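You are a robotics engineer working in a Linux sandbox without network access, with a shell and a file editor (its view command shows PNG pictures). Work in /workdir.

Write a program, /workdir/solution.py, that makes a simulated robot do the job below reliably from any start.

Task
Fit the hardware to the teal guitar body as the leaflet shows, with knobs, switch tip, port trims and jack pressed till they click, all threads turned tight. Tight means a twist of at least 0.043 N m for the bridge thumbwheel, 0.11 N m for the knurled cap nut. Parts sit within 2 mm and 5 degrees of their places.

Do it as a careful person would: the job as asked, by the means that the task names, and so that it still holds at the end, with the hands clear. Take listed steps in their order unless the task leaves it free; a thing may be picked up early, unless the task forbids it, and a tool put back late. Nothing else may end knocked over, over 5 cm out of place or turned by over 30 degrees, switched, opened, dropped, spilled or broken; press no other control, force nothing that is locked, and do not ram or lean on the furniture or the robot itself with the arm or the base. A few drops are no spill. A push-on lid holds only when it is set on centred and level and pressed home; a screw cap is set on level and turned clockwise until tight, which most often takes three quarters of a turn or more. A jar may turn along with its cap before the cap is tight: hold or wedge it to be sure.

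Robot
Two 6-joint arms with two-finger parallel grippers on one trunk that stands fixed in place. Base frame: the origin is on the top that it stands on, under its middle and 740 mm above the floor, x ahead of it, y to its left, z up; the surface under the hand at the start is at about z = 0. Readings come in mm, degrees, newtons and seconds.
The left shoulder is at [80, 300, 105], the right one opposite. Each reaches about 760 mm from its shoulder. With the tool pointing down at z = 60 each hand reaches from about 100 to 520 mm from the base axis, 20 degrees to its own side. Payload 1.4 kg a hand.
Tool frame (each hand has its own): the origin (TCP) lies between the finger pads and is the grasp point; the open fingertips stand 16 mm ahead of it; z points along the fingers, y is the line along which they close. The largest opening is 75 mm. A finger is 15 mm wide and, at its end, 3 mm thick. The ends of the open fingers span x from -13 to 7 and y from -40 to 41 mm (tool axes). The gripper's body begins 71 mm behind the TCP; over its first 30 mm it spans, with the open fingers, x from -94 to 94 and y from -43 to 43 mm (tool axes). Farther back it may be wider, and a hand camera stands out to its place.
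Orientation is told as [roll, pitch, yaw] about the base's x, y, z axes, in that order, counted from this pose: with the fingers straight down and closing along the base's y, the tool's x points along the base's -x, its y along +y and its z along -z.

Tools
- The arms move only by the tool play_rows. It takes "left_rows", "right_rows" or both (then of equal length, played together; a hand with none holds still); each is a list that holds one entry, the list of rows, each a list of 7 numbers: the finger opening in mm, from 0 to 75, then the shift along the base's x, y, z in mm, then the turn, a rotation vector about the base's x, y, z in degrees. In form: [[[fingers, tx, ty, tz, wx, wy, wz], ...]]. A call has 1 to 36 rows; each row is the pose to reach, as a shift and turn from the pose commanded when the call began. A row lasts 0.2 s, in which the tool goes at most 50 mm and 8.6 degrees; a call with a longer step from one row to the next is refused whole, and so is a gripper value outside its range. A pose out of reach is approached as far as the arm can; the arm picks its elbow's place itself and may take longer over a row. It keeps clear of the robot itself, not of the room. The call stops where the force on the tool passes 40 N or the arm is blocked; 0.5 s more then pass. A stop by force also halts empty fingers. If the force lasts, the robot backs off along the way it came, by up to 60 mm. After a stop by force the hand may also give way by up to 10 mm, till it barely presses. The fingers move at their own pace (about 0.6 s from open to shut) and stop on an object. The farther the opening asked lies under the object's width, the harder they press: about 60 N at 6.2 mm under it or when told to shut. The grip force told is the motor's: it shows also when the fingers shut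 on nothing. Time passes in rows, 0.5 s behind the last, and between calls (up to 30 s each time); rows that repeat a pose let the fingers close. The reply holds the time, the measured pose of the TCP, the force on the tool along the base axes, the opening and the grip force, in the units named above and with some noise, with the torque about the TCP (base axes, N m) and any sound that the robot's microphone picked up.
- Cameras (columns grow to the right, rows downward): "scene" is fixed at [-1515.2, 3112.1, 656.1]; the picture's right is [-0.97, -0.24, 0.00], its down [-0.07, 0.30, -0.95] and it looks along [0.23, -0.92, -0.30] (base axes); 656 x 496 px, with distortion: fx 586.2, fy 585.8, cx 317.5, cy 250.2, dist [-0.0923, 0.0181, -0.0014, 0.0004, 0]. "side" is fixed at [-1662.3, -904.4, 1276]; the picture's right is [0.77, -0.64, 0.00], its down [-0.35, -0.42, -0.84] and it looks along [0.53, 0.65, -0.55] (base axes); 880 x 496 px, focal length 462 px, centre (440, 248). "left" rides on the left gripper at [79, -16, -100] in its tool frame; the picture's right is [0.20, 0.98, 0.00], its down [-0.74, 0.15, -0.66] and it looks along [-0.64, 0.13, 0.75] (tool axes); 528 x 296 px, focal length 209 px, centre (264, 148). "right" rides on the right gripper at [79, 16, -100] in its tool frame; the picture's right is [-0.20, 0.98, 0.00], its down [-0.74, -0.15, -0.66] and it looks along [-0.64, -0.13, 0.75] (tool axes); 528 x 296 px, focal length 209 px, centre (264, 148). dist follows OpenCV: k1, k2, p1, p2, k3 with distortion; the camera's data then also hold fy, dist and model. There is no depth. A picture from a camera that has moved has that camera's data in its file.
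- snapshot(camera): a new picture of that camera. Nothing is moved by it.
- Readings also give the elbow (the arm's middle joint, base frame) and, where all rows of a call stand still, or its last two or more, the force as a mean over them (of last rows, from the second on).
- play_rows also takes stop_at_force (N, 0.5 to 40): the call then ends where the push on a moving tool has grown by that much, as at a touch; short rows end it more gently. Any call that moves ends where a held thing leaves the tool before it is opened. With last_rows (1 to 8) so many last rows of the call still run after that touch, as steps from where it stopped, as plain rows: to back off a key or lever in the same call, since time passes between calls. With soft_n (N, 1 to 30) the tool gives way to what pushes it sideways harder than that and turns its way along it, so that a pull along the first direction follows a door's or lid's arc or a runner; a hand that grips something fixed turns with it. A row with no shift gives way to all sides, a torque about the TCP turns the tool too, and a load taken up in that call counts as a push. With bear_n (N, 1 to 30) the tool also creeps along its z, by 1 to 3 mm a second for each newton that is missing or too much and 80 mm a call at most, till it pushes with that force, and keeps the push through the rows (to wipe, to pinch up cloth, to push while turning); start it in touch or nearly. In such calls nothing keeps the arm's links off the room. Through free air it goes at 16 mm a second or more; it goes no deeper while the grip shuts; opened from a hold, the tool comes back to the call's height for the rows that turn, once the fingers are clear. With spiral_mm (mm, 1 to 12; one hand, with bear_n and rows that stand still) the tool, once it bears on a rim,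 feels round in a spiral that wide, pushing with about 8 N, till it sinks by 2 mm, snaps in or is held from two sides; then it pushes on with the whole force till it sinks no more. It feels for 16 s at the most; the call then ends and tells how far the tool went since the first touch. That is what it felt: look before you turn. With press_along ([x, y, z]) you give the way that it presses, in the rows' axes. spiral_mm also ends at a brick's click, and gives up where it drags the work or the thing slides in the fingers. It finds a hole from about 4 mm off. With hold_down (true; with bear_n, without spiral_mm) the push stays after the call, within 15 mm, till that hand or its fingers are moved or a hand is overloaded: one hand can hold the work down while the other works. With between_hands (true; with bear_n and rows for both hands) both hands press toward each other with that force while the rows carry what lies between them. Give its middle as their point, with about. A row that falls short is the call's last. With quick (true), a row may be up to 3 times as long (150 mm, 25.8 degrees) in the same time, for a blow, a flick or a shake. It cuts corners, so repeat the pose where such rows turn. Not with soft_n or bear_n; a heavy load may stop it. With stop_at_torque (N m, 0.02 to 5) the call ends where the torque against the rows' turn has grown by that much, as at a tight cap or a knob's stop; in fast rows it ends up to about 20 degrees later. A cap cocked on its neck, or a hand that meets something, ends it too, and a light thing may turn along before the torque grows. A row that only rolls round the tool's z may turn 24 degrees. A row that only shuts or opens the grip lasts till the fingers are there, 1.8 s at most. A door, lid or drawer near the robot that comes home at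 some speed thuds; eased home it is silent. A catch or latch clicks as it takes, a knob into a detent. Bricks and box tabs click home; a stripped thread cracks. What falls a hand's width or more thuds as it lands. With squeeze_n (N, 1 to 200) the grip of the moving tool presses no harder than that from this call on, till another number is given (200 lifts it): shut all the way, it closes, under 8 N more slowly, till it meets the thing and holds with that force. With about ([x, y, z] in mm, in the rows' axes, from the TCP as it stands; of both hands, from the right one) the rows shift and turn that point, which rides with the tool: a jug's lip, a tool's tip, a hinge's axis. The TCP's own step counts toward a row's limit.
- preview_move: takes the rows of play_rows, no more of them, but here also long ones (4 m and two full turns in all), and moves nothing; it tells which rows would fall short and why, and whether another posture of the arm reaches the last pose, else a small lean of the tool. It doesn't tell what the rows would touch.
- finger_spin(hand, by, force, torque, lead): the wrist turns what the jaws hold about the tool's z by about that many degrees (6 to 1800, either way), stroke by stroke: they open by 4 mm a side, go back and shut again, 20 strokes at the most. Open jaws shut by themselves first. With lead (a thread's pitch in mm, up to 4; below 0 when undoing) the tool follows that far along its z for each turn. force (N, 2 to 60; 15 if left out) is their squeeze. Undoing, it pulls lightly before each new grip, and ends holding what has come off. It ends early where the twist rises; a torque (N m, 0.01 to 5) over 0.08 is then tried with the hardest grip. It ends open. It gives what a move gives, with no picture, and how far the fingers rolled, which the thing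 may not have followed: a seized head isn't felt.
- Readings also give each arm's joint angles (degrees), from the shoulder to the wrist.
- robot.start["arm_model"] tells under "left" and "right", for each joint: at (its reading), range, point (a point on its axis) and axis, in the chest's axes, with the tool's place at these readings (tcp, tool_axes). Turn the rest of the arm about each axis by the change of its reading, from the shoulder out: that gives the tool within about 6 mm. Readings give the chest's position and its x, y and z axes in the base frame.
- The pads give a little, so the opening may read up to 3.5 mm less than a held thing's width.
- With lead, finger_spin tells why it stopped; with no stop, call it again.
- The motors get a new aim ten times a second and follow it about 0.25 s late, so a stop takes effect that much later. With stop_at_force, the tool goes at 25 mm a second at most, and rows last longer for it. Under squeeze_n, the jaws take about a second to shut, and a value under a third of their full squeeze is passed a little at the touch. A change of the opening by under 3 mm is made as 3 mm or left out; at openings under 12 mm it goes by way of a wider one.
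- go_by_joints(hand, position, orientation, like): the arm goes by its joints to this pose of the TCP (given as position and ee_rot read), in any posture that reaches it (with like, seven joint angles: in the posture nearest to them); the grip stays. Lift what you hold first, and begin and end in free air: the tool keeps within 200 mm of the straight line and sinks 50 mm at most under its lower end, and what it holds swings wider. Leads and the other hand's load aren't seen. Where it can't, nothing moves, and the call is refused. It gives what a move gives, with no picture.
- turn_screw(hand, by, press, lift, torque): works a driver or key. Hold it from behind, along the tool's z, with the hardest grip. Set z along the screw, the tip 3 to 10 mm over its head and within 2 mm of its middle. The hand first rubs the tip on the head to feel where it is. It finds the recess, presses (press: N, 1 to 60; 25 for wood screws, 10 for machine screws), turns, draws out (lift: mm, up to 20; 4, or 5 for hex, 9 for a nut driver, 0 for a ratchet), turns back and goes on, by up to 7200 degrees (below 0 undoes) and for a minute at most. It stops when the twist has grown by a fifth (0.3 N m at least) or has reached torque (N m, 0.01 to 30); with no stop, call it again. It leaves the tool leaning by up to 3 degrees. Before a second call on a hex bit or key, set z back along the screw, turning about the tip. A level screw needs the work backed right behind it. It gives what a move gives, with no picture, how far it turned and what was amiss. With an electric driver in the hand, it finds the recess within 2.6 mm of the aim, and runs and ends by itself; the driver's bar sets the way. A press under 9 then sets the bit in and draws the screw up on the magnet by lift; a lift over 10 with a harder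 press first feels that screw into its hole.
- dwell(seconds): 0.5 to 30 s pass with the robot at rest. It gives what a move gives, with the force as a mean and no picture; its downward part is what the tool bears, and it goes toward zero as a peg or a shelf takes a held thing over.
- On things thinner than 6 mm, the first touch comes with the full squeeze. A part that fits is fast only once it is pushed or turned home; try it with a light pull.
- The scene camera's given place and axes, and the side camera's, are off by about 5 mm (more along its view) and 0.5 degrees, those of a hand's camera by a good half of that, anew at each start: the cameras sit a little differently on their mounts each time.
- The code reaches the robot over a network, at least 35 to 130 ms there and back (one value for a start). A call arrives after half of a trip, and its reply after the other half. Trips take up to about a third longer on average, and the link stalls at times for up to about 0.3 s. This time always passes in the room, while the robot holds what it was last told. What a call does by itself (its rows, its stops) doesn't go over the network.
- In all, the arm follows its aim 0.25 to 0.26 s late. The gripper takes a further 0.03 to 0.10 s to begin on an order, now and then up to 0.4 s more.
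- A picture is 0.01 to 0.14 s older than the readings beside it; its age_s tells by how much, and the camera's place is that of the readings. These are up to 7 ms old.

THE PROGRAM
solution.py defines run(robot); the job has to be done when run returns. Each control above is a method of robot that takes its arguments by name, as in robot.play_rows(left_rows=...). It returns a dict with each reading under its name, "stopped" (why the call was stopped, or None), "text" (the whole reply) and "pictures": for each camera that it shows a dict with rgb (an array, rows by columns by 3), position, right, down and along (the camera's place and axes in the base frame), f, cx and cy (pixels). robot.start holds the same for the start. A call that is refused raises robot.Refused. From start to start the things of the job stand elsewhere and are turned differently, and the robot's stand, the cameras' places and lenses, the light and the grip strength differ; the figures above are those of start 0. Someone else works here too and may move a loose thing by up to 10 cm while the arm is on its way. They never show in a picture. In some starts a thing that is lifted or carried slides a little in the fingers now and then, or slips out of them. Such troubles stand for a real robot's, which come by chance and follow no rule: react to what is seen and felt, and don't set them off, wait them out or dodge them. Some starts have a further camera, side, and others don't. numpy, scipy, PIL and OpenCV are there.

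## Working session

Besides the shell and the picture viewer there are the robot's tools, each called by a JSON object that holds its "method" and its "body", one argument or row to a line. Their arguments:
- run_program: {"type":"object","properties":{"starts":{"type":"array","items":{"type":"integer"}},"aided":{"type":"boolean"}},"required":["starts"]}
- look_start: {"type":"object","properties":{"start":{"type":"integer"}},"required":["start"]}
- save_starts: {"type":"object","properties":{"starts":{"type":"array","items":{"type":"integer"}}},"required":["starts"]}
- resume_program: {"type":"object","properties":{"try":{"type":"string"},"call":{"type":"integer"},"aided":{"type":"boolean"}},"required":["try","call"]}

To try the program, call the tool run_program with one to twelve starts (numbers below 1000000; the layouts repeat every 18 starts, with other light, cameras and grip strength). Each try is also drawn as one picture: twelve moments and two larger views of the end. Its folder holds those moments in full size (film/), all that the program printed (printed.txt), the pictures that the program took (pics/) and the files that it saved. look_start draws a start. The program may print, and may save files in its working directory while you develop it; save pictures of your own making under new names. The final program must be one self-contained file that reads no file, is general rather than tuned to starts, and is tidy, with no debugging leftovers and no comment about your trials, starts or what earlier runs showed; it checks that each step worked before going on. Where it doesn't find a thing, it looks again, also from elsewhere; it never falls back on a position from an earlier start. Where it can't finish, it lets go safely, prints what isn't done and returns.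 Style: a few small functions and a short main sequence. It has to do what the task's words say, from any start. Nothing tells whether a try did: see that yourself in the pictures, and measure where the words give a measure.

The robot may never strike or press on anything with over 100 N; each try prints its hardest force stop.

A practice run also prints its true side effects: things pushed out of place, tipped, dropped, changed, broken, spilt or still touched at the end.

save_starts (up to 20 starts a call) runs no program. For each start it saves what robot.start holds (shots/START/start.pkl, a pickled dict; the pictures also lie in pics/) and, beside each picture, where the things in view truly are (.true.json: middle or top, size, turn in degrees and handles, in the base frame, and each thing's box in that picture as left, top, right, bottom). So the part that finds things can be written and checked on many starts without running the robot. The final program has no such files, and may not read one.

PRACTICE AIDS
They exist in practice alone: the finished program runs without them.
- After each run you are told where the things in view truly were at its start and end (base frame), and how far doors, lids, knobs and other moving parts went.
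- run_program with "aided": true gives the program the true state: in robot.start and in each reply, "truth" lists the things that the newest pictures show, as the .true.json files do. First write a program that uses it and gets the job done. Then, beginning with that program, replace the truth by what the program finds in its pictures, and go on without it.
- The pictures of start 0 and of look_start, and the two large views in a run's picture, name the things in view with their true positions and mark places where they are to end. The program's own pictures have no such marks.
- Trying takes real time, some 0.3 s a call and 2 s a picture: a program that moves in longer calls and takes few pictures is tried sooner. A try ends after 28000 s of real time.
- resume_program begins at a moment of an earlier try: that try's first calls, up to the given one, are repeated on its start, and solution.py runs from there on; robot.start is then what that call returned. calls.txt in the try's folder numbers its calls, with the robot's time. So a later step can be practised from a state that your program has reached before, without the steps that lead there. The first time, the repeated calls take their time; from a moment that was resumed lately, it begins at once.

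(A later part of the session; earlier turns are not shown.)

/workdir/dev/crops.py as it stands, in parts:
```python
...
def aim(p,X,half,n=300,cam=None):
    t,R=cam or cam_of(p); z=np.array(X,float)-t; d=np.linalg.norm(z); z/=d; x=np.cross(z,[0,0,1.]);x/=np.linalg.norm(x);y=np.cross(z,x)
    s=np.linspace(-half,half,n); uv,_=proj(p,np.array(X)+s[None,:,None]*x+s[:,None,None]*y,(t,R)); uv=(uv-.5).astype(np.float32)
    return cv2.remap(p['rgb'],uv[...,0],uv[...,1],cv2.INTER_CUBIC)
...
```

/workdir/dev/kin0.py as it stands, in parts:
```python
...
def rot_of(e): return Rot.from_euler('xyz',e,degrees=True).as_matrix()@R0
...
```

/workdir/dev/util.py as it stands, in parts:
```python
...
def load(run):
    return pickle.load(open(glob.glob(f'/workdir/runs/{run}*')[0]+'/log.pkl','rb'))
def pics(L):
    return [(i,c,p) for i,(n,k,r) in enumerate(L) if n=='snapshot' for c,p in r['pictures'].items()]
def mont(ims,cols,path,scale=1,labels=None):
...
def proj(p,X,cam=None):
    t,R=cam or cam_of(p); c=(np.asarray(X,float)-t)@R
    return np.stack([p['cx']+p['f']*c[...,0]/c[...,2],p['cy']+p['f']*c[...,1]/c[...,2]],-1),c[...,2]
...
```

View /workdir/tmp/a.png

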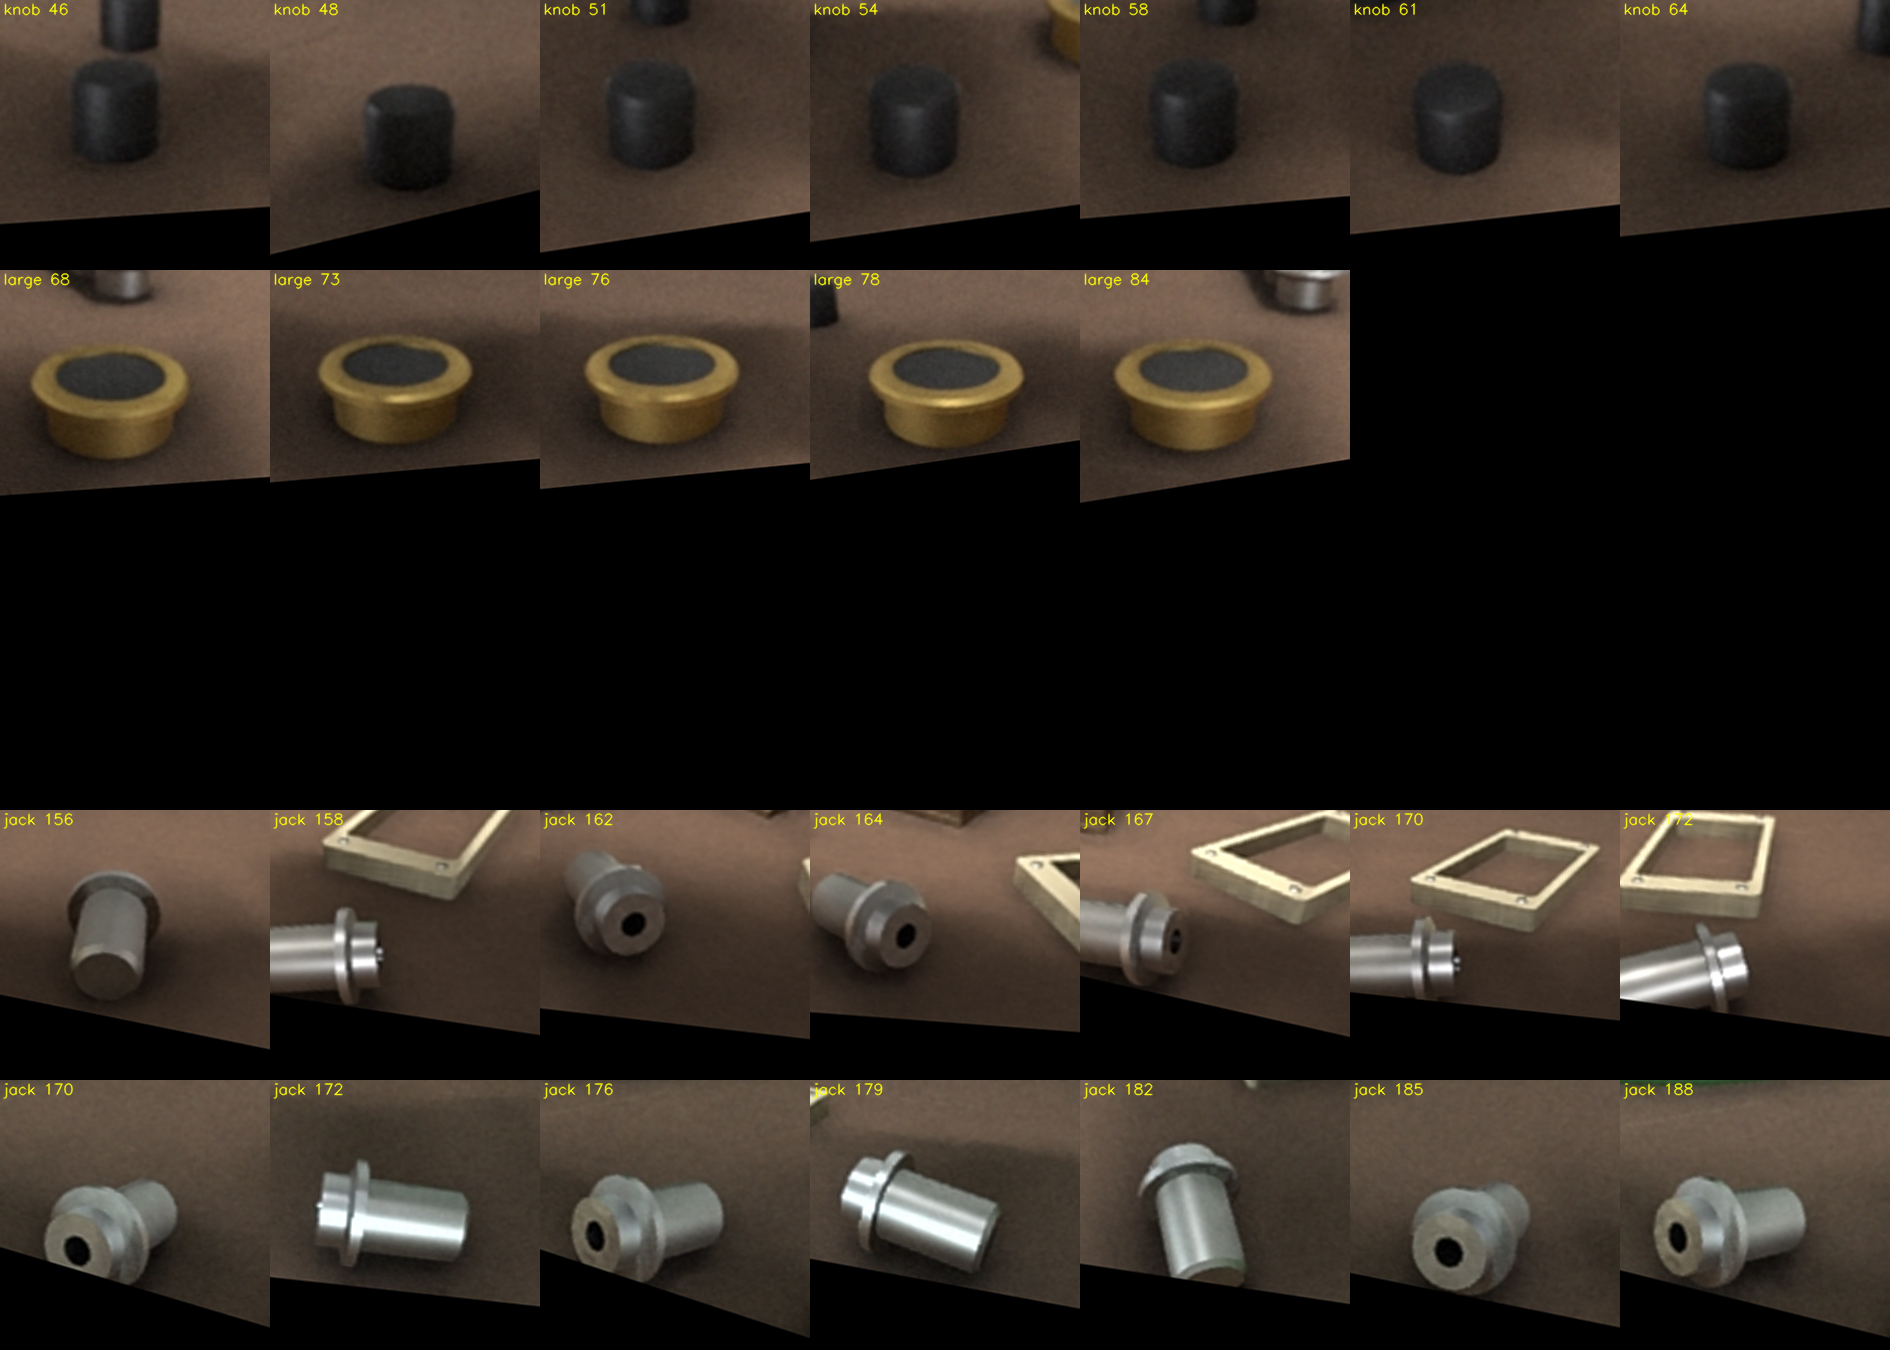

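View /workdir/tmp/b.png

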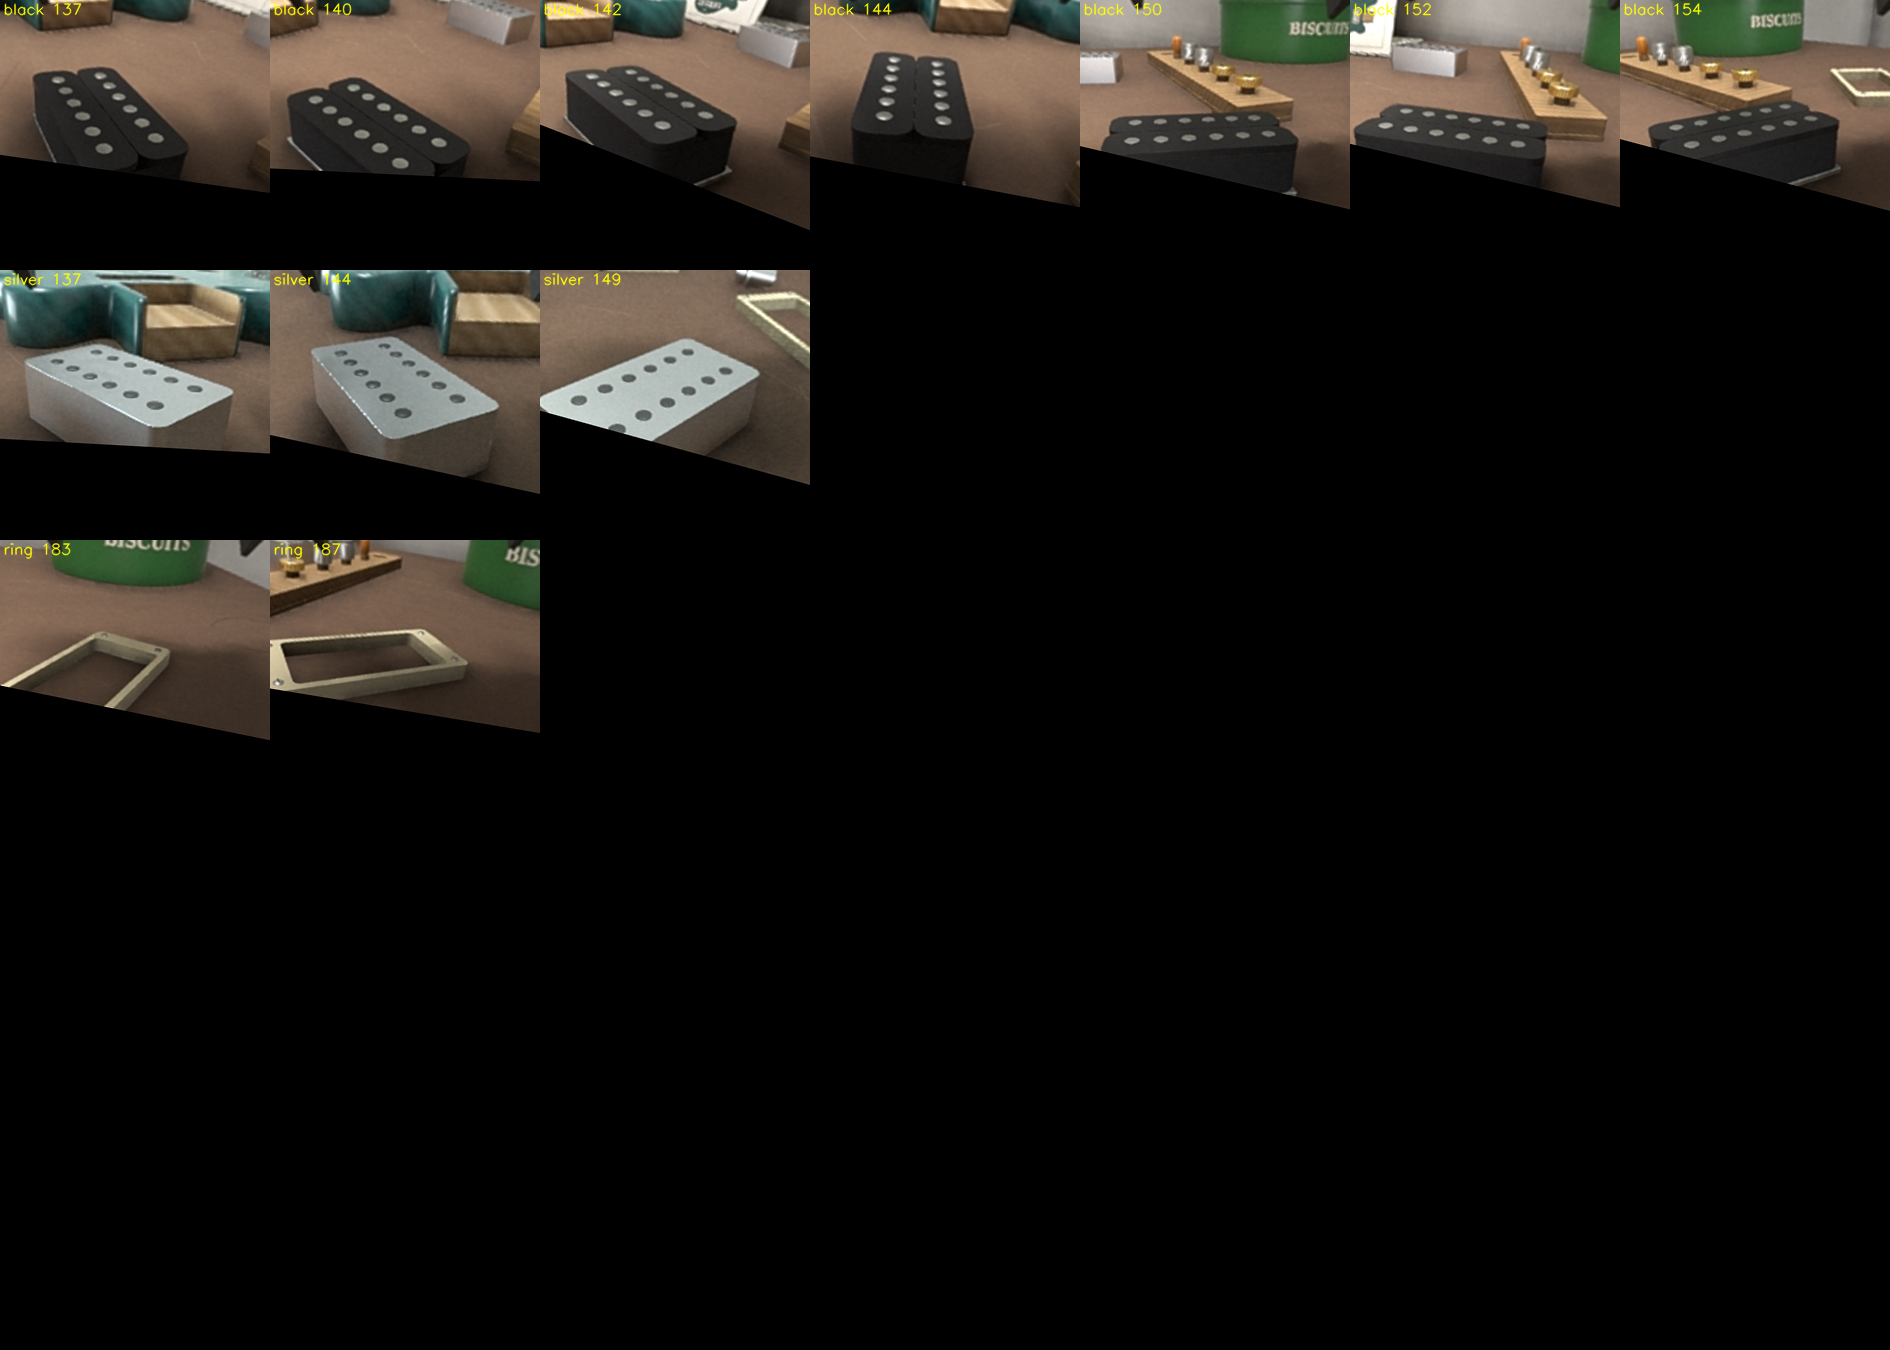

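```bash
cd /workdir && python3 - <<'E'
import sys; sys.path.insert(0,'/workdir/dev')
from crops import *
from collections import Counter
for r in('006_start2','006_start9'):
    L=load(r); print(Counter((c,L[i][1].get('tag')) for i,c,p in pics(L)))
L=load('006_start2')
F=[(i,c,p) for i,c,p in pics(L) if L[i][1].get('tag')=='finger' and c=='left']
O=[(i,c,p) for i,c,p in pics(L) if L[i][1].get('tag')=='other']
g=lambda im:(255*(im/255)**0.7).astype(np.uint8)
mont([g(p['rgb']) for i,c,p in F[:6]+O],3,'/workdir/tmp/a.png',1,[L[i-1][2]['left_finger_gap'] for i,c,p in F[:6]+O])
E
cat runs/006_start2/printed.txt | head
```

```text
Counter({('left', 'body'): 14, ('right', 'body'): 14, ('left', 'knob'): 7, ('left', 'finger'): 7, ('right', 'black'): 7, ('right', 'jack'): 7, ('right', 'wheel'): 7, ('right', 'finger'): 7, ('right', 'other'): 6, ('left', 'large'): 5, ('right', 'ring'): 2})
Counter({('left', 'body'): 14, ('left', 'panel'): 14, ('right', 'body'): 14, ('left', 'finger'): 7, ('right', 'jack'): 7, ('right', 'tip'): 7, ('right', 'finger'): 7, ('right', 'silver'): 3, ('right', 'ring'): 1})
```

View /workdir/tmp/a.png

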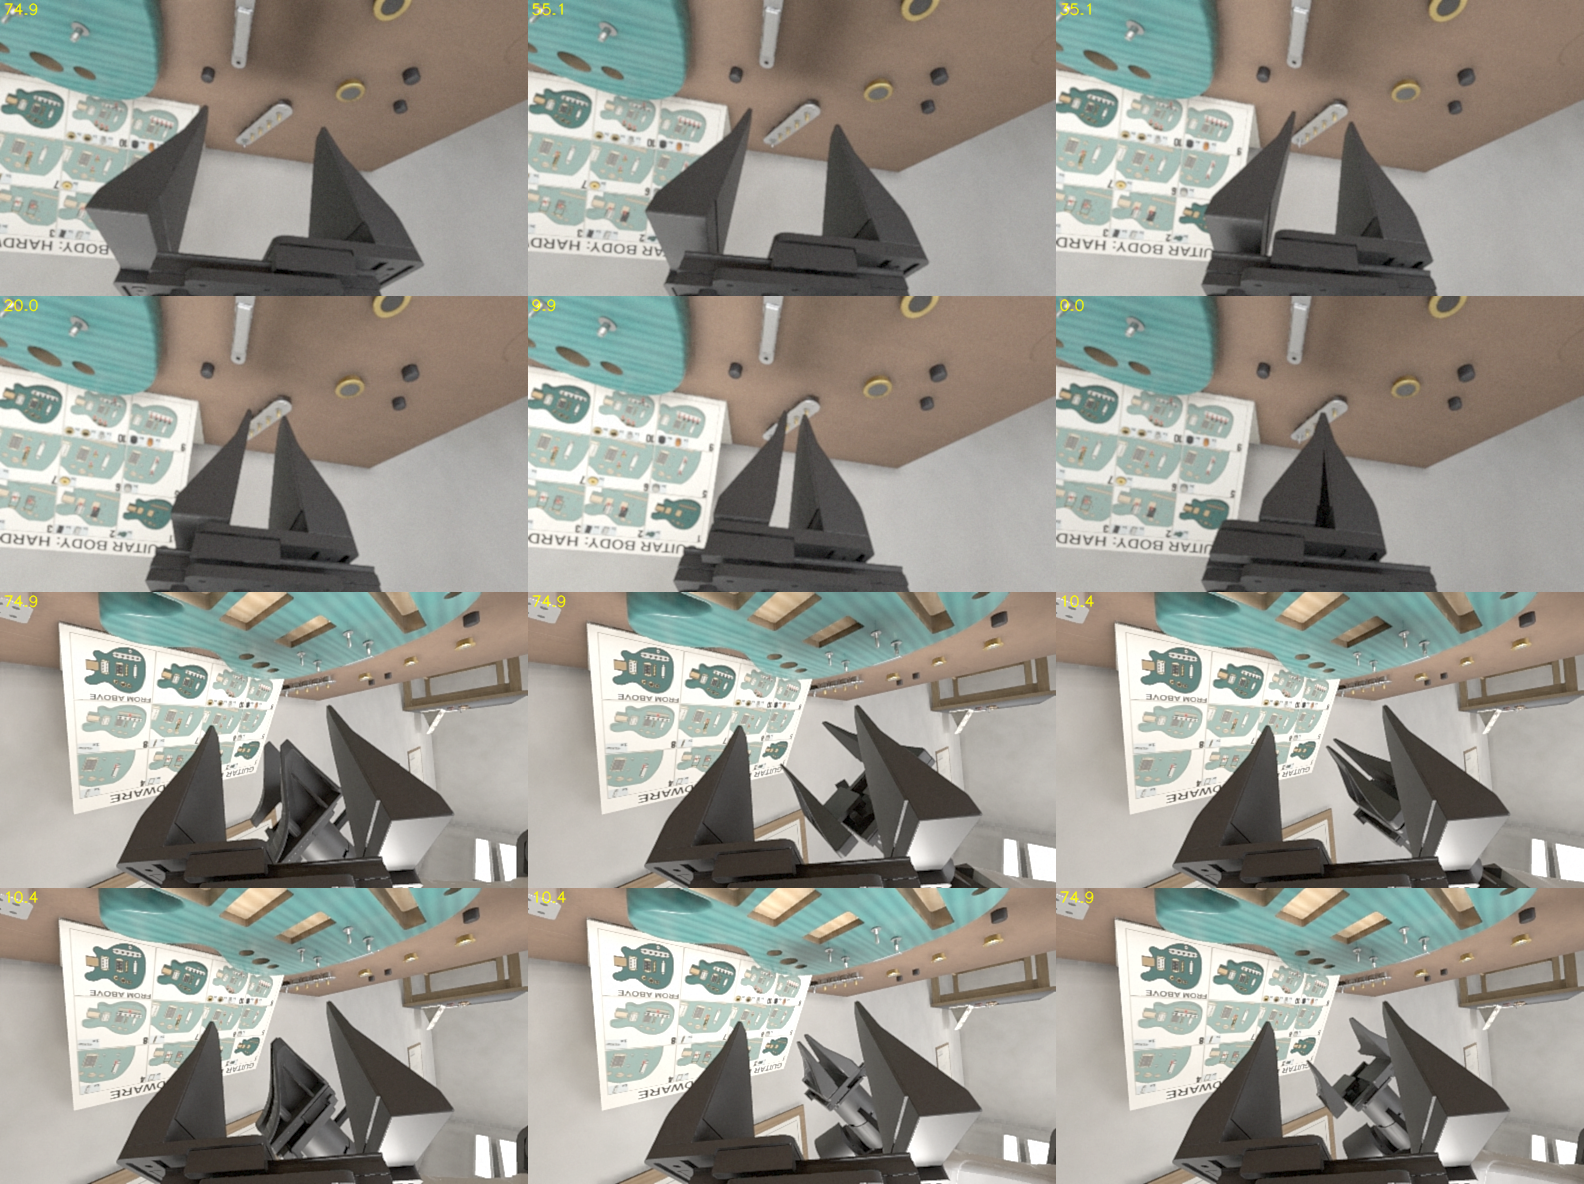

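```bash
cd /workdir && python3 - <<'E'
import sys; sys.path.insert(0,'/workdir/dev')
from crops import *
from kin0 import rot_of
L=load('006_start2')
O=[(i,c,p) for i,c,p in pics(L) if L[i][1].get('tag')=='other']
g=lambda im:(255*(im/255)**0.55).astype(np.uint8)
ims=[]
for k,ax in((0,0),(3,0),(1,1),(2,1),(4,1)):
    i,c,p=O[k]; r=L[i-1][2]; t=np.array(r['left_position']);R=rot_of(r['left_ee_rot'])
    s=np.arange(-110,60,0.45); z=np.arange(-110,50,0.45)
    off=R[:,1]*(r['left_finger_gap']/2)*np.sign(R[:,1]@(p['position']-t)) if ax==0 else 0
    uv,_=proj(p,t+off+(s+(25 if ax else 0))[None,:,None]*R[:,ax]+z[:,None,None]*R[:,2]); uv=(uv-.5).astype(np.float32)
    ims.append(g(cv2.remap(p['rgb'],uv[...,0],uv[...,1],cv2.INTER_CUBIC)))
L9=load('006_start9')
k=[p for i,c,p in pics(L9) if L9[i][1].get('tag')=='panel']
for j in(0,3,5,8,12): ims.append(aim(k[j],[320,432,18] if j<7 else [400,395,18],60,378))
k=[p for i,c,p in pics(L) if L[i][1].get('tag')=='wheel']
for j in(0,3): ims.append(aim(k[j],[379,-372,23],50,378))
k=[p for i,c,p in pics(L9) if L9[i][1].get('tag')=='tip']
for j in(0,3,5): ims.append(aim(k[j],[316,-328,28],50,378))
mont(ims,5,'/workdir/tmp/a.png')
E
```

```text
(no output)
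```

View /workdir/tmp/a.png

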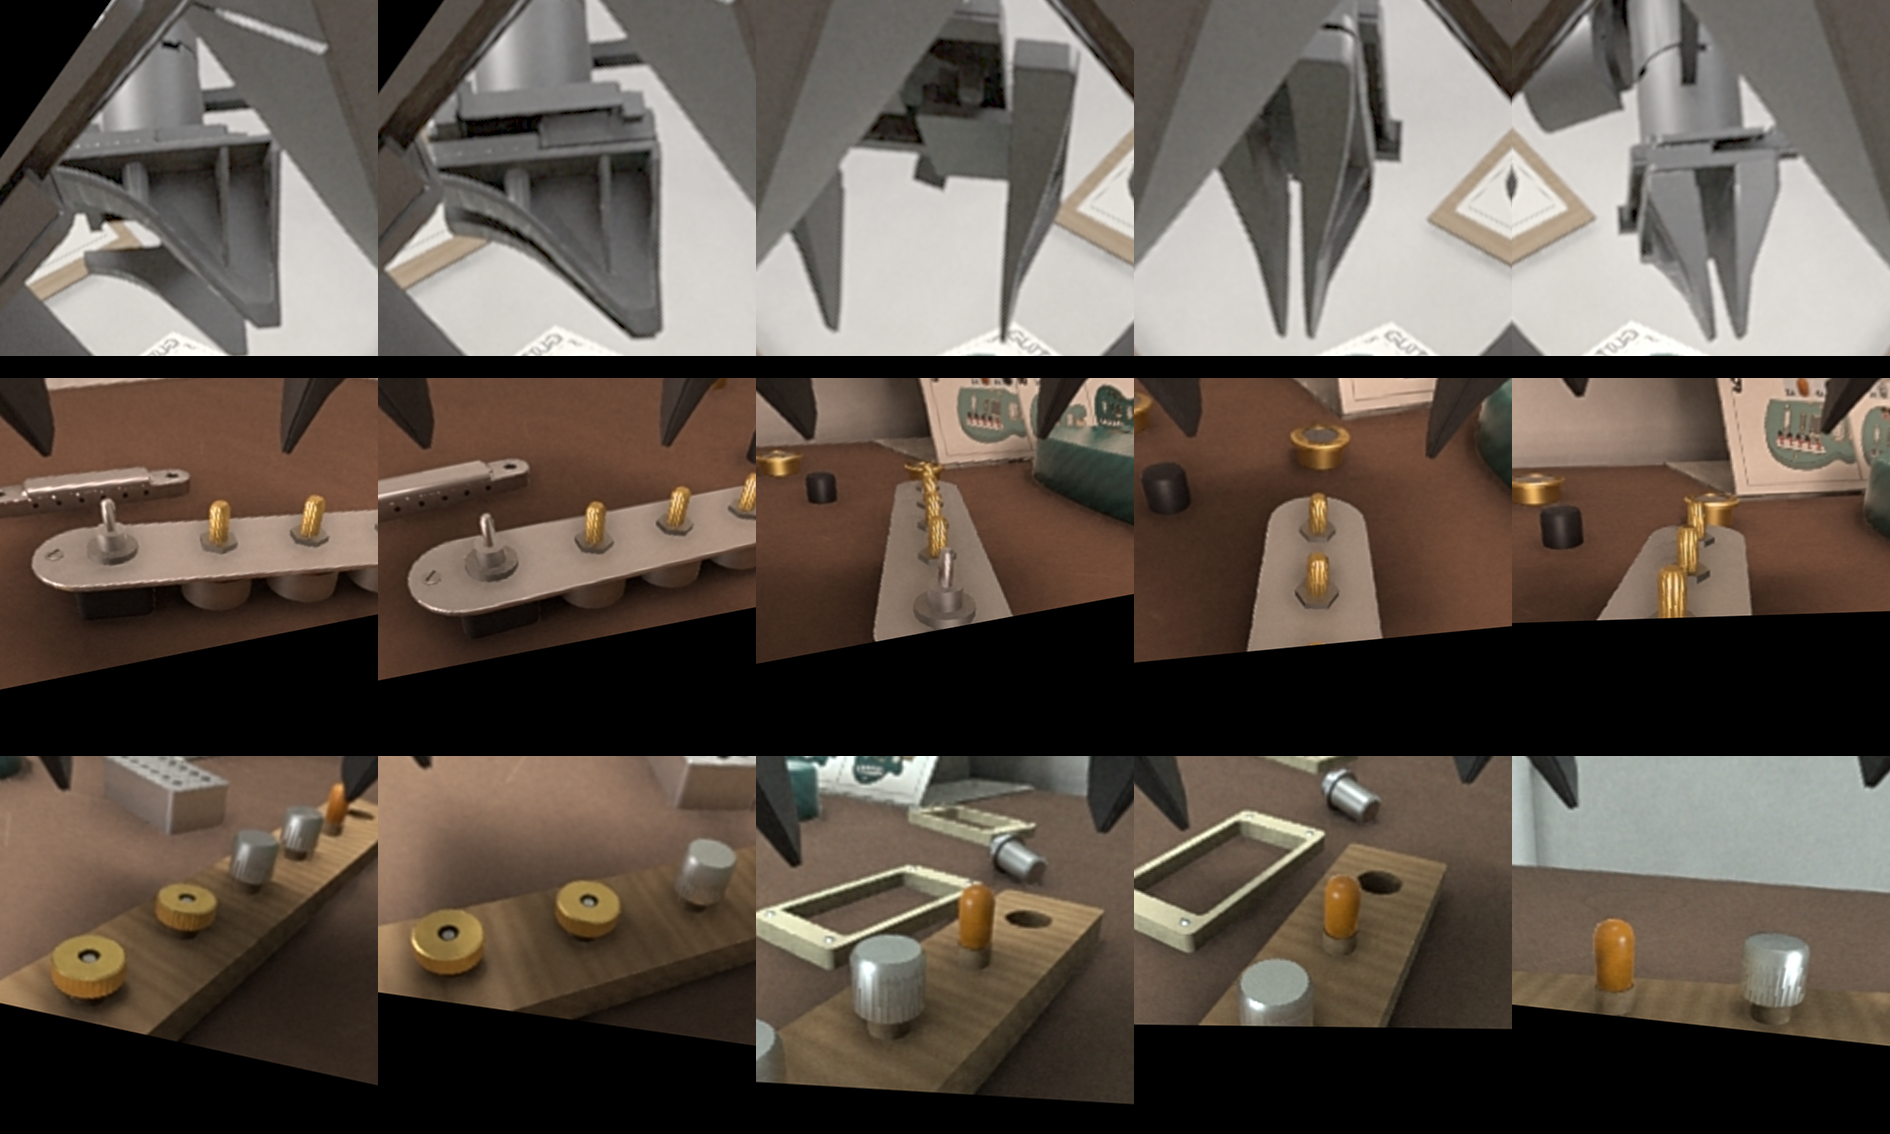

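```bash
cd /workdir
python3 - <<'E'
import sys; sys.path.insert(0,'/workdir/dev')
from util import *
np.set_printoptions(precision=2,suppress=True,linewidth=200)
G={}
for s in range(18):
    d=pickle.load(open(f'shots/{s}/start.pkl','rb'))
    for h in('left','right'): G.setdefault('shots',[]).append(d['pictures'][h]['rgb'])
for r in('005_start13','005_start6','006_start2','006_start9'):
    for i,c,p in pics(load(r)): G.setdefault(r+c,[]).append(p['rgb'])
for k,v in G.items():
    out=[]
    for im in v:
        x=np.log(cv2.blur(im.astype(np.float32),(3,3))+4); a=x[...,0]-x[...,1];b=x[...,2]-x[...,1];L=x[...,1]
        f=[np.median(u[272:294,200:330]) for u in(a,b,np.exp(L))]
        m=(a>0.12)&(a<0.5)&(b<0)&(b>-0.35); t=(a<-0.3)&(b>-0.25)
        out.append(f+([np.median(u[m]) for u in(a,b,np.exp(L))] if m.mean()>.15 else [np.nan]*3)+([np.median(u[t]) for u in(a,b,np.exp(L))] if t.mean()>.1 else [np.nan]*3))
    o=np.array(out); print(k,'\n  mean',np.nanmean(o,0),'\n  sd  ',np.nanstd(o,0),' table-finger sd',np.nanstd(o[:,3:5]-o[:,:2],0))
    if k=='shots': print(np.nanmin(o,0),np.nanmax(o,0))
E
```

```text
shots 
  mean [  0.01  -0.02  59.94   0.22  -0.19 100.81  -0.48  -0.04 137.24] 
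  sd   [ 0.04  0.03  8.37  0.04  0.04 17.6   0.04  0.03 16.62]  table-finger sd [0.02 0.03]
[ -0.07  -0.1   46.22   0.15  -0.28  71.67  -0.56  -0.12 115.56] [  0.16   0.07  73.67   0.37  -0.13 138.33  -0.41   0.02 175.89]
005_start13right 
  mean [  0.04  -0.02  37.95   0.23  -0.17 101.58  -0.47  -0.02 121.9 ] 
  sd   [0.02 0.02 5.5  0.   0.   6.69 0.01 0.   8.18]  table-finger sd [0.02 0.02]
005_start6left 
  mean [ -0.01  -0.01  45.54   0.17  -0.14 118.73  -0.51   0.01 142.37] 
  sd   [ 0.02  0.03 10.52  0.    0.    9.24  0.02  0.   10.93]  table-finger sd [0.02 0.03]
006_start2left 
  mean [  0.03  -0.03  42.22   0.21  -0.18  95.54  -0.47  -0.04 122.63] 
  sd   [ 0.03  0.03  5.5   0.01  0.01 13.37  0.03  0.   12.91]  table-finger sd [0.03 0.03]
006_start2right 
  mean [  0.11  -0.11  32.41   0.22  -0.19 100.63  -0.46  -0.04 140.56] 
  sd   [ 0.05  0.05  7.71  0.01  0.01 10.88  0.03  0.    8.44]  table-finger sd [0.06 0.06]
006_start9left 
  mean [ 0.17 -0.11 44.2   0.19 -0.15 79.13 -0.35 -0.12 82.74] 
  sd   [ 0.01  0.02  7.16  0.04  0.03 10.66  0.01  0.    2.71]  table-finger sd [0.04 0.03]
006_start9right 
  mean [ -0.02  -0.05  41.63   0.16  -0.17  92.01  -0.46  -0.03 125.93] 
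  sd   [ 0.03  0.04  9.23  0.    0.   10.14  0.04  0.    9.03]  table-finger sd [0.03 0.04]
```

```bash
cd /workdir && cat > dev/p1_geo.py <<'E'
"""Fits the hardware to the teal guitar body, in the order of the leaflet.

Lengths are in mm, angles in degrees, poses are 4 x 4 matrices. The world frame is the base frame,
pinned to the guitar body where that is first seen. Only the hand cameras are used.
"""
from dataclasses import dataclass, field

import cv2
import numpy as np
from scipy.spatial.transform import Rotation


class Trouble(Exception):
    """A step did not work."""


# ------------------------------------------------------------------------------------ poses

def pose(shift=(0, 0, 0), turn=(0, 0, 0)):
    """The pose of a shift and a rotation vector."""
    T = np.eye(4)
    T[:3, :3] = cv2.Rodrigues(np.radians(np.asarray(turn, float)))[0]
    T[:3, 3] = shift
    return T


def flat(x, y, z, yaw=0):
    return pose((x, y, z), (0, 0, yaw))


def twist(T):
    """Shift and rotation vector of a pose."""
    return np.r_[T[:3, 3], Rotation.from_matrix(T[:3, :3]).as_rotvec(degrees=True)]


def inv(T):
    out = np.eye(4)
    out[:3, :3], out[:3, 3] = T[:3, :3].T, -T[:3, 3] @ T[:3, :3]
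    return out


def carry(T, points):
    return np.asarray(points, float) @ T[:3, :3].T + T[:3, 3]


def shifted(T, x=0, y=0, z=0):
    return pose((x, y, z)) @ T


def step_to(A, B):
    """Shift and turn from pose A to pose B, in the axes that both are given in."""
    return np.r_[B[:3, 3] - A[:3, 3], twist(B @ inv(A))[3:]]


def stepped(T, step):
    out = pose(turn=step[3:]) @ T
    out[:3, 3] = T[:3, 3] + step[:3]
    return out


def yaw_of(T):
    return np.degrees(np.arctan2(T[1, 0], T[0, 0]))


def tilt_of(T):
    return np.degrees(np.arccos(np.clip(T[2, 2], -1, 1)))


def norm(v):
    return np.linalg.norm(v, axis=-1)


def ramp(value, zero, one):
    return np.clip((value - zero) / (one - zero), 0, 1)


# ------------------------------------------------------------------------------------ kinematics

DOWN = pose(turn=(0, 180, 0))
LOWEST = np.array([-148, -88, 2, -88, -88, -118])
HIGHEST = np.array([148, 118, 175, 88, 88, 118])
LINKS = ((0, 0, 0), (20, 0, 0), (0, 0, 264), (245, 0, 60), (0, 0, -74), (0, 0, 0))
AXES = np.eye(3)[[2, 1, 1, 1, 0, 2]]
UPRIGHT = np.array([0, 0, 90, 90, 0, 0])
WRIST_TO_TOOL = pose((-44, 0, -166.3)) @ DOWN


def chain(joints):
    """Poses of the six links and of the tool, seen from the shoulder, for rows of joint angles."""
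    angles = np.radians(np.atleast_2d(joints) - UPRIGHT)
    frames, T = [], np.eye(4)
    for link, axis, angle in zip(LINKS, AXES, angles.T[:, :, None, None]):
        cross = np.cross(np.eye(3), axis)
        joint = np.tile(pose(link), (len(angle), 1, 1))
        joint[:, :3, :3] += np.sin(angle) * cross + (1 - np.cos(angle)) * cross @ cross
        T = T @ joint
        frames.append(T)
    return frames + [T @ WRIST_TO_TOOL]


def solve_joints(tool):
    """Joint angles for a tool pose seen from the shoulder; None where the arm is too short."""
    wrist = tool @ inv(WRIST_TO_TOOL)
    swing = np.arctan2(wrist[1, 3], wrist[0, 3])
    wrist = flat(0, 0, 0, -np.degrees(swing)) @ wrist
    pitch = np.arctan2(wrist[0, 2], wrist[2, 2])
    out, up = wrist[0, 3] + 74 * np.sin(pitch) - 20, wrist[2, 3] + 74 * np.cos(pitch)
    upper, fore = 264, np.hypot(245, 60)
    cosine = (out ** 2 + up ** 2 - upper ** 2 - fore ** 2) / (2 * upper * fore)
    if abs(cosine) > 0.998:
        return None
    bend = np.arccos(cosine)
    shoulder = np.arctan2(out, up) - np.arctan2(fore * np.sin(bend), upper + fore * cosine)
    elbow = bend + np.arctan2(60, 245)
    return np.degrees([swing, shoulder, elbow, pitch + np.pi - shoulder - elbow,
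                       -np.arcsin(np.clip(wrist[1, 2], -1, 1)), np.arctan2(wrist[1, 0], wrist[1, 1])])


def room_in(joints):
    """How far the joints are from their nearest limit."""
    return -99 if joints is None else min((joints - LOWEST).min(), (HIGHEST - joints).min())


def aimed(place, heading, tilt, roll=0):
    """The tool at a place, leaning by tilt toward heading, where its camera then looks too."""
    return flat(*place, heading) @ pose(turn=(0, -tilt, 0)) @ flat(0, 0, 0, roll) @ DOWN

E
cat > dev/p2_vision.py <<'E'

# ------------------------------------------------------------------------------------ shapes

# An edge's tone: how its inside differs from its outside in log brightness, redness and blueness.
ANY, LIGHT, DARK, GOLD, WARM, COOL = range(6)
TONES = np.array([(0, 0, 0), (1, -0.5, 0.5), (-1, -1, 1), (0, 0.3, -0.7), (0, 0.7, 0), (0.3, -1, 1)])


@dataclass
class Piece:
    """A convex solid or a flat mark. Its outline in a picture is an edge, unless tone is None."""
    points: np.ndarray
    tone: int
    solid: bool = True


def block(x, y, half_x, half_y, corner, profile, tone=ANY):
    """A box with round corners; profile lists (height, inset)."""
    rings, arc = [], np.linspace(0, 90, 5 if corner < 4 else 10)
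    angles = np.radians(np.concatenate([arc + 90 * k for k in range(4)]))
    signs = np.repeat([(1, 1), (-1, 1), (-1, -1), (1, -1)], len(arc), axis=0)
    for z, inset in profile:
        ring = ((x, y) + signs * (half_x - corner, half_y - corner)
                + (corner - inset) * np.c_[np.cos(angles), np.sin(angles)])
        rings.append(np.c_[ring, np.full(len(ring), z)])
    return Piece(np.vstack(rings), tone, len(profile) > 1)


def drum(x, y, radius, profile, tone=ANY):
    return block(x, y, radius, radius, radius, profile, tone)


def mark(x, y, half_x, half_y, corner, z, tone):
    return block(x, y, half_x, half_y, corner, [(z, 0)], tone)


def spot(x, y, radius, z, tone):
    return mark(x, y, radius, radius, radius, z, tone)


def within(polygon, pixels, margin):
    """Which pixels lie within margin of a convex polygon."""
    sides = np.roll(polygon, -1, 0) - polygon
    out = np.c_[sides[:, 1], -sides[:, 0]] / np.maximum(norm(sides), 1e-9)[:, None]
    return (pixels @ out.T - (polygon * out).sum(1) < margin).all(1)


# ------------------------------------------------------------------------------------ pictures

TABLE_HUE, TEAL_HUE = np.array([0.22, -0.19]), np.array([-0.48, -0.04])


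def log_colour(rgb):
    """Log brightness, redness and blueness."""
    red, green, blue = np.moveaxis(np.log(np.maximum(rgb, 0) + 6), -1, 0)
    return np.stack([(red + green) / 2, red - green, blue - green], -1)


def sample(image, pixels):
    pixels = (pixels - 0.5).astype(np.float32)
    return cv2.remap(image, pixels[..., 0], pixels[..., 1], cv2.INTER_LINEAR,
                     borderMode=cv2.BORDER_REPLICATE)


class View:
    """A picture with its camera's pose in the world; hidden marks the pixels to leave out."""

    def __init__(self, picture, camera, joints):
        self.camera, self.joints = camera, joints
        self.f, self.centre = picture['f'], np.array([picture['cx'], picture['cy']])
        rgb = picture['rgb']
        if picture.get('dist') is not None:
            lens = np.array([[self.f, 0, picture['cx']], [0, picture.get('fy', self.f), picture['cy']], [0, 0, 1]])
            even = lens.copy()
            even[1, 1] = self.f
            rgb = cv2.undistort(rgb, lens, np.array(picture['dist'], float), None, even)
        self.rgb = cv2.GaussianBlur(rgb.astype(np.float32), (0, 0), 0.5)
        self.size = np.array(rgb.shape[1::-1])
        self.hidden = np.zeros(rgb.shape[:2], np.uint8)
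        self.colour = self.balanced(log_colour(self.rgb))

    @staticmethod
    def balanced(colour):
        """Takes out exposure and colour cast, by the bench top and the guitar's lacquer."""
        pixels, cast = colour[::4, ::4].reshape(-1, 3), np.array([4.75, 0, 0])
        for width in (0.16, 0.1, 0.07):
            off = np.vstack([pixels - (0, *TABLE_HUE), pixels - (0, *TEAL_HUE)])
            near = off[norm(off[:, 1:] - cast[1:]) < width]
            if len(near) > 200:
                cast = np.median(near, 0)
        return colour - cast.astype(np.float32)

    def project(self, points):
        local = carry(inv(self.camera), points)
        return self.centre + self.f * local[..., :2] / np.maximum(local[..., 2:], 5)

    def shows(self, pixels, border=3):
        column, row = np.moveaxis(np.clip(pixels, 0, self.size - 1).astype(int), -1, 0)
        return ((pixels > border) & (pixels < self.size - border)).all(-1) & (self.hidden[row, column] == 0)

    def covered(self, things, margin=2):
        """A copy of this view in which the solids of things, (shape, pose) pairs, are left out."""
        other = object.__new__(View)
        other.__dict__.update(self.__dict__, hidden=self.hidden.copy())
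        for shape, T in things:
            for piece in shape:
                points = carry(T, piece.points)
                if piece.solid and carry(inv(self.camera), points)[:, 2].min() > 5:
                    hull = cv2.convexHull(((self.project(points) - 0.5) * 8).astype(np.int32))
                    cv2.fillConvexPoly(other.hidden, hull, 1, shift=3)
                    cv2.polylines(other.hidden, [hull], True, 1, 2 * margin - 1, shift=3)
        return other

    def edges(self, things, spacing=1.6):
        """Points along the visible edges of things: places, pixels, outward normals and tones."""
        found = [np.zeros((0, 8))]
        for shape, T in things:
            eye, nearer = carry(inv(T), self.camera[:3, 3]), []
            for piece in sorted(shape, key=lambda p: (abs(eye[2] - p.points[:, 2].mean()), p.solid)):
                points = carry(T, piece.points)
                facing = piece.solid or eye[2] > piece.points[0, 2]
                if not facing or carry(inv(self.camera), points)[:, 2].min() < 15:
                    continue
                pixels = self.project(points)
                order = cv2.convexHull(pixels.astype(np.float32), returnPoints=False).ravel()
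                if piece.tone is not None and len(order) > 2:
                    rows = self.along(points[order], pixels[order], spacing, piece.tone)
                    for hull in nearer:
                        rows = rows[~within(hull, rows[:, 3:5], 1.0)]
                    found.append(rows)
                if piece.solid:
                    nearer.append(pixels[order])
        rows = np.vstack(found)
        rows = rows[self.shows(rows[:, 3:5])]
        return rows[:, :3], rows[:, 3:5], rows[:, 5:7], rows[:, 7].astype(int)

    def along(self, points, pixels, spacing, tone):
        sides = np.roll(pixels, -1, 0) - pixels
        ends = np.r_[0, np.cumsum(norm(sides))]
        at = np.linspace(0, ends[-1], int(np.clip(ends[-1] / spacing, 4, 300)), endpoint=False)
        side = np.searchsorted(ends, at, 'right').clip(1, len(sides)) - 1
        length = np.maximum(norm(sides)[side], 1e-9)[:, None]
        places = points[side] + (np.roll(points, -1, 0) - points)[side] * (at - ends[side])[:, None] / length
        return np.c_[places, self.project(places), sides[side, ::-1] * (1, -1) / length, np.full(len(at), tone)]

    def nearest_edges(self, pixels, normals, tones, reach):
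        """For each edge point, how far along its normal the picture's edge lies, and how clear it is."""
        steps = np.arange(-reach - 2, reach + 2.1, 0.5)
        line = pixels[:, None] + steps[:, None] * normals[:, None]
        aside = 0.6 * normals[:, None, ::-1] * (1, -1)
        profile = (sample(self.rgb, line + aside) + sample(self.rgb, line - aside)) / 2
        slope = norm(profile[:, 5:-3] - profile[:, 3:-5])
        colour = log_colour(profile)
        clear = clearness(colour[:, 2:-6] - colour[:, 6:-2], tones[:, None])[:, 1:-1]
        before, peak, after = slope[:, :-2], slope[:, 1:-1], slope[:, 2:]
        score = clear * (peak >= np.maximum(before, after)) * np.exp(-0.5 * (steps[5:-5] / reach) ** 2)
        best = np.arange(len(pixels)), score.argmax(1)
        between = 0.25 * (before - after)[best] / np.minimum((before - 2 * peak + after)[best], -1e-6)
        return steps[5:-5][best[1]] + between.clip(-0.3, 0.3), clear[best] * (score[best] > 0)


def clearness(contrast, tones):
    """From 0 to 1: how well a step in log colour, inside less outside, passes for an edge of a tone."""
    strength = norm(contrast * (1, 1.5, 1.2))
    signed = np.where(tones == ANY, strength * 0.7, (contrast * TONES[tones]).sum(-1))
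    return np.tanh(np.maximum(signed - 0.02, 0) / 0.14)


@dataclass
class Match:
    """move brings the things to where the picture shows them; support is the share of edges found."""
    move: np.ndarray
    support: float = 0.0
    count: int = 0
    certainty: np.ndarray = field(default_factory=lambda: np.zeros((6, 6)))


def fit(view, things, frame, spread, reaches=(4, 2.5, 1.5, 1.5)):
    """Fits things to a picture by their edges, moving them as one.

    spread tells how far they may lie off, as shifts along and turns about the axes of frame.
    """
    state, prior = np.zeros(7), np.diag(1 / np.r_[spread, 0.15] ** 2)
    for reach in reaches:
        moved = frame @ pose(state[:3], state[3:6])
        places, pixels, normals, tones = view.edges([(s, moved @ inv(frame) @ T) for s, T in things])
        if len(places) < 8:
            return Match(np.eye(4))
        offsets, clear = view.nearest_edges(pixels, normals, tones, reach)
        local = carry(inv(view.camera), places)
        pull = np.c_[normals, -(normals * local[:, :2]).sum(1) / local[:, 2]] * view.f / local[:, 2:]
        pull = pull @ view.camera[:3, :3].T
        slopes = np.c_[pull @ frame[:3, :3], np.radians(np.cross(places - moved[:3, 3], pull) @ frame[:3, :3]),
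                       np.ones(len(pull))]
        change = np.zeros(7)
        for width in (reach / 2, reach / 3, reach / 4, reach / 4):
            misses = offsets - state[6] - slopes @ change
            weights = 3 * clear / (1 + (misses / width) ** 2) ** 2
            grip = slopes.T @ (slopes * weights[:, None])
            change += np.linalg.solve(grip + prior, slopes.T @ (weights * misses) - prior @ (state + change))
        state += change
    certainty = grip[:6, :6] - np.outer(grip[6, :6], grip[6, :6]) / (grip[6, 6] + prior[6, 6])
    support = np.mean(clear * (abs(misses) < 0.8))
    return Match(frame @ pose(state[:3], state[3:6]) @ inv(frame), support, len(places), certainty)


def slide(view, things, pivot, reach):
    """Slides things over the picture by up to reach pixels; gives the best score and its shift."""
    places, pixels, normals, tones = view.edges(things, spacing=2.5)
    if len(places) < 8:
        return 0, np.zeros(3)
    pick = slice(None, None, len(places) // 90 + 1)
    steps = np.arange(-reach, reach + 0.1, 1 if reach < 9 else 1.5)
    shifts = np.stack(np.meshgrid(steps, steps), -1).reshape(-1, 1, 2)
    at, out = pixels[pick] + shifts, 1.1 * normals[pick]
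    clear = clearness(sample(view.colour, at - out) - sample(view.colour, at + out), tones[pick])
    scores = (clear * view.shows(at)).mean(1) * (1 - 0.1 * (norm(shifts[:, 0]) / reach) ** 2)
    return scores.max(), on_level(view, view.project(pivot) + shifts[scores.argmax(), 0], pivot[2]) - pivot


def on_level(view, pixel, z):
    """The point at height z that a pixel shows."""
    ray = view.camera[:3, :3] @ np.r_[(pixel - view.centre) / view.f, 1]
    return view.camera[:3, 3] + ray * (z - view.camera[2, 3]) / min(ray[2], -1e-3)

E
cat > dev/t_fingers.py <<'E'
import sys; sys.path.insert(0,'/workdir/dev')
from util import *
L=load('006_start9')
ims=[p['rgb'] for i,c,p in pics(L) if c=='left']
mont([ims[k] for k in (3,12,14,20,27,28)],3,'/workdir/tmp/a.png',1)
E
python3 dev/t_fingers.py
```

```text
(no output)
```

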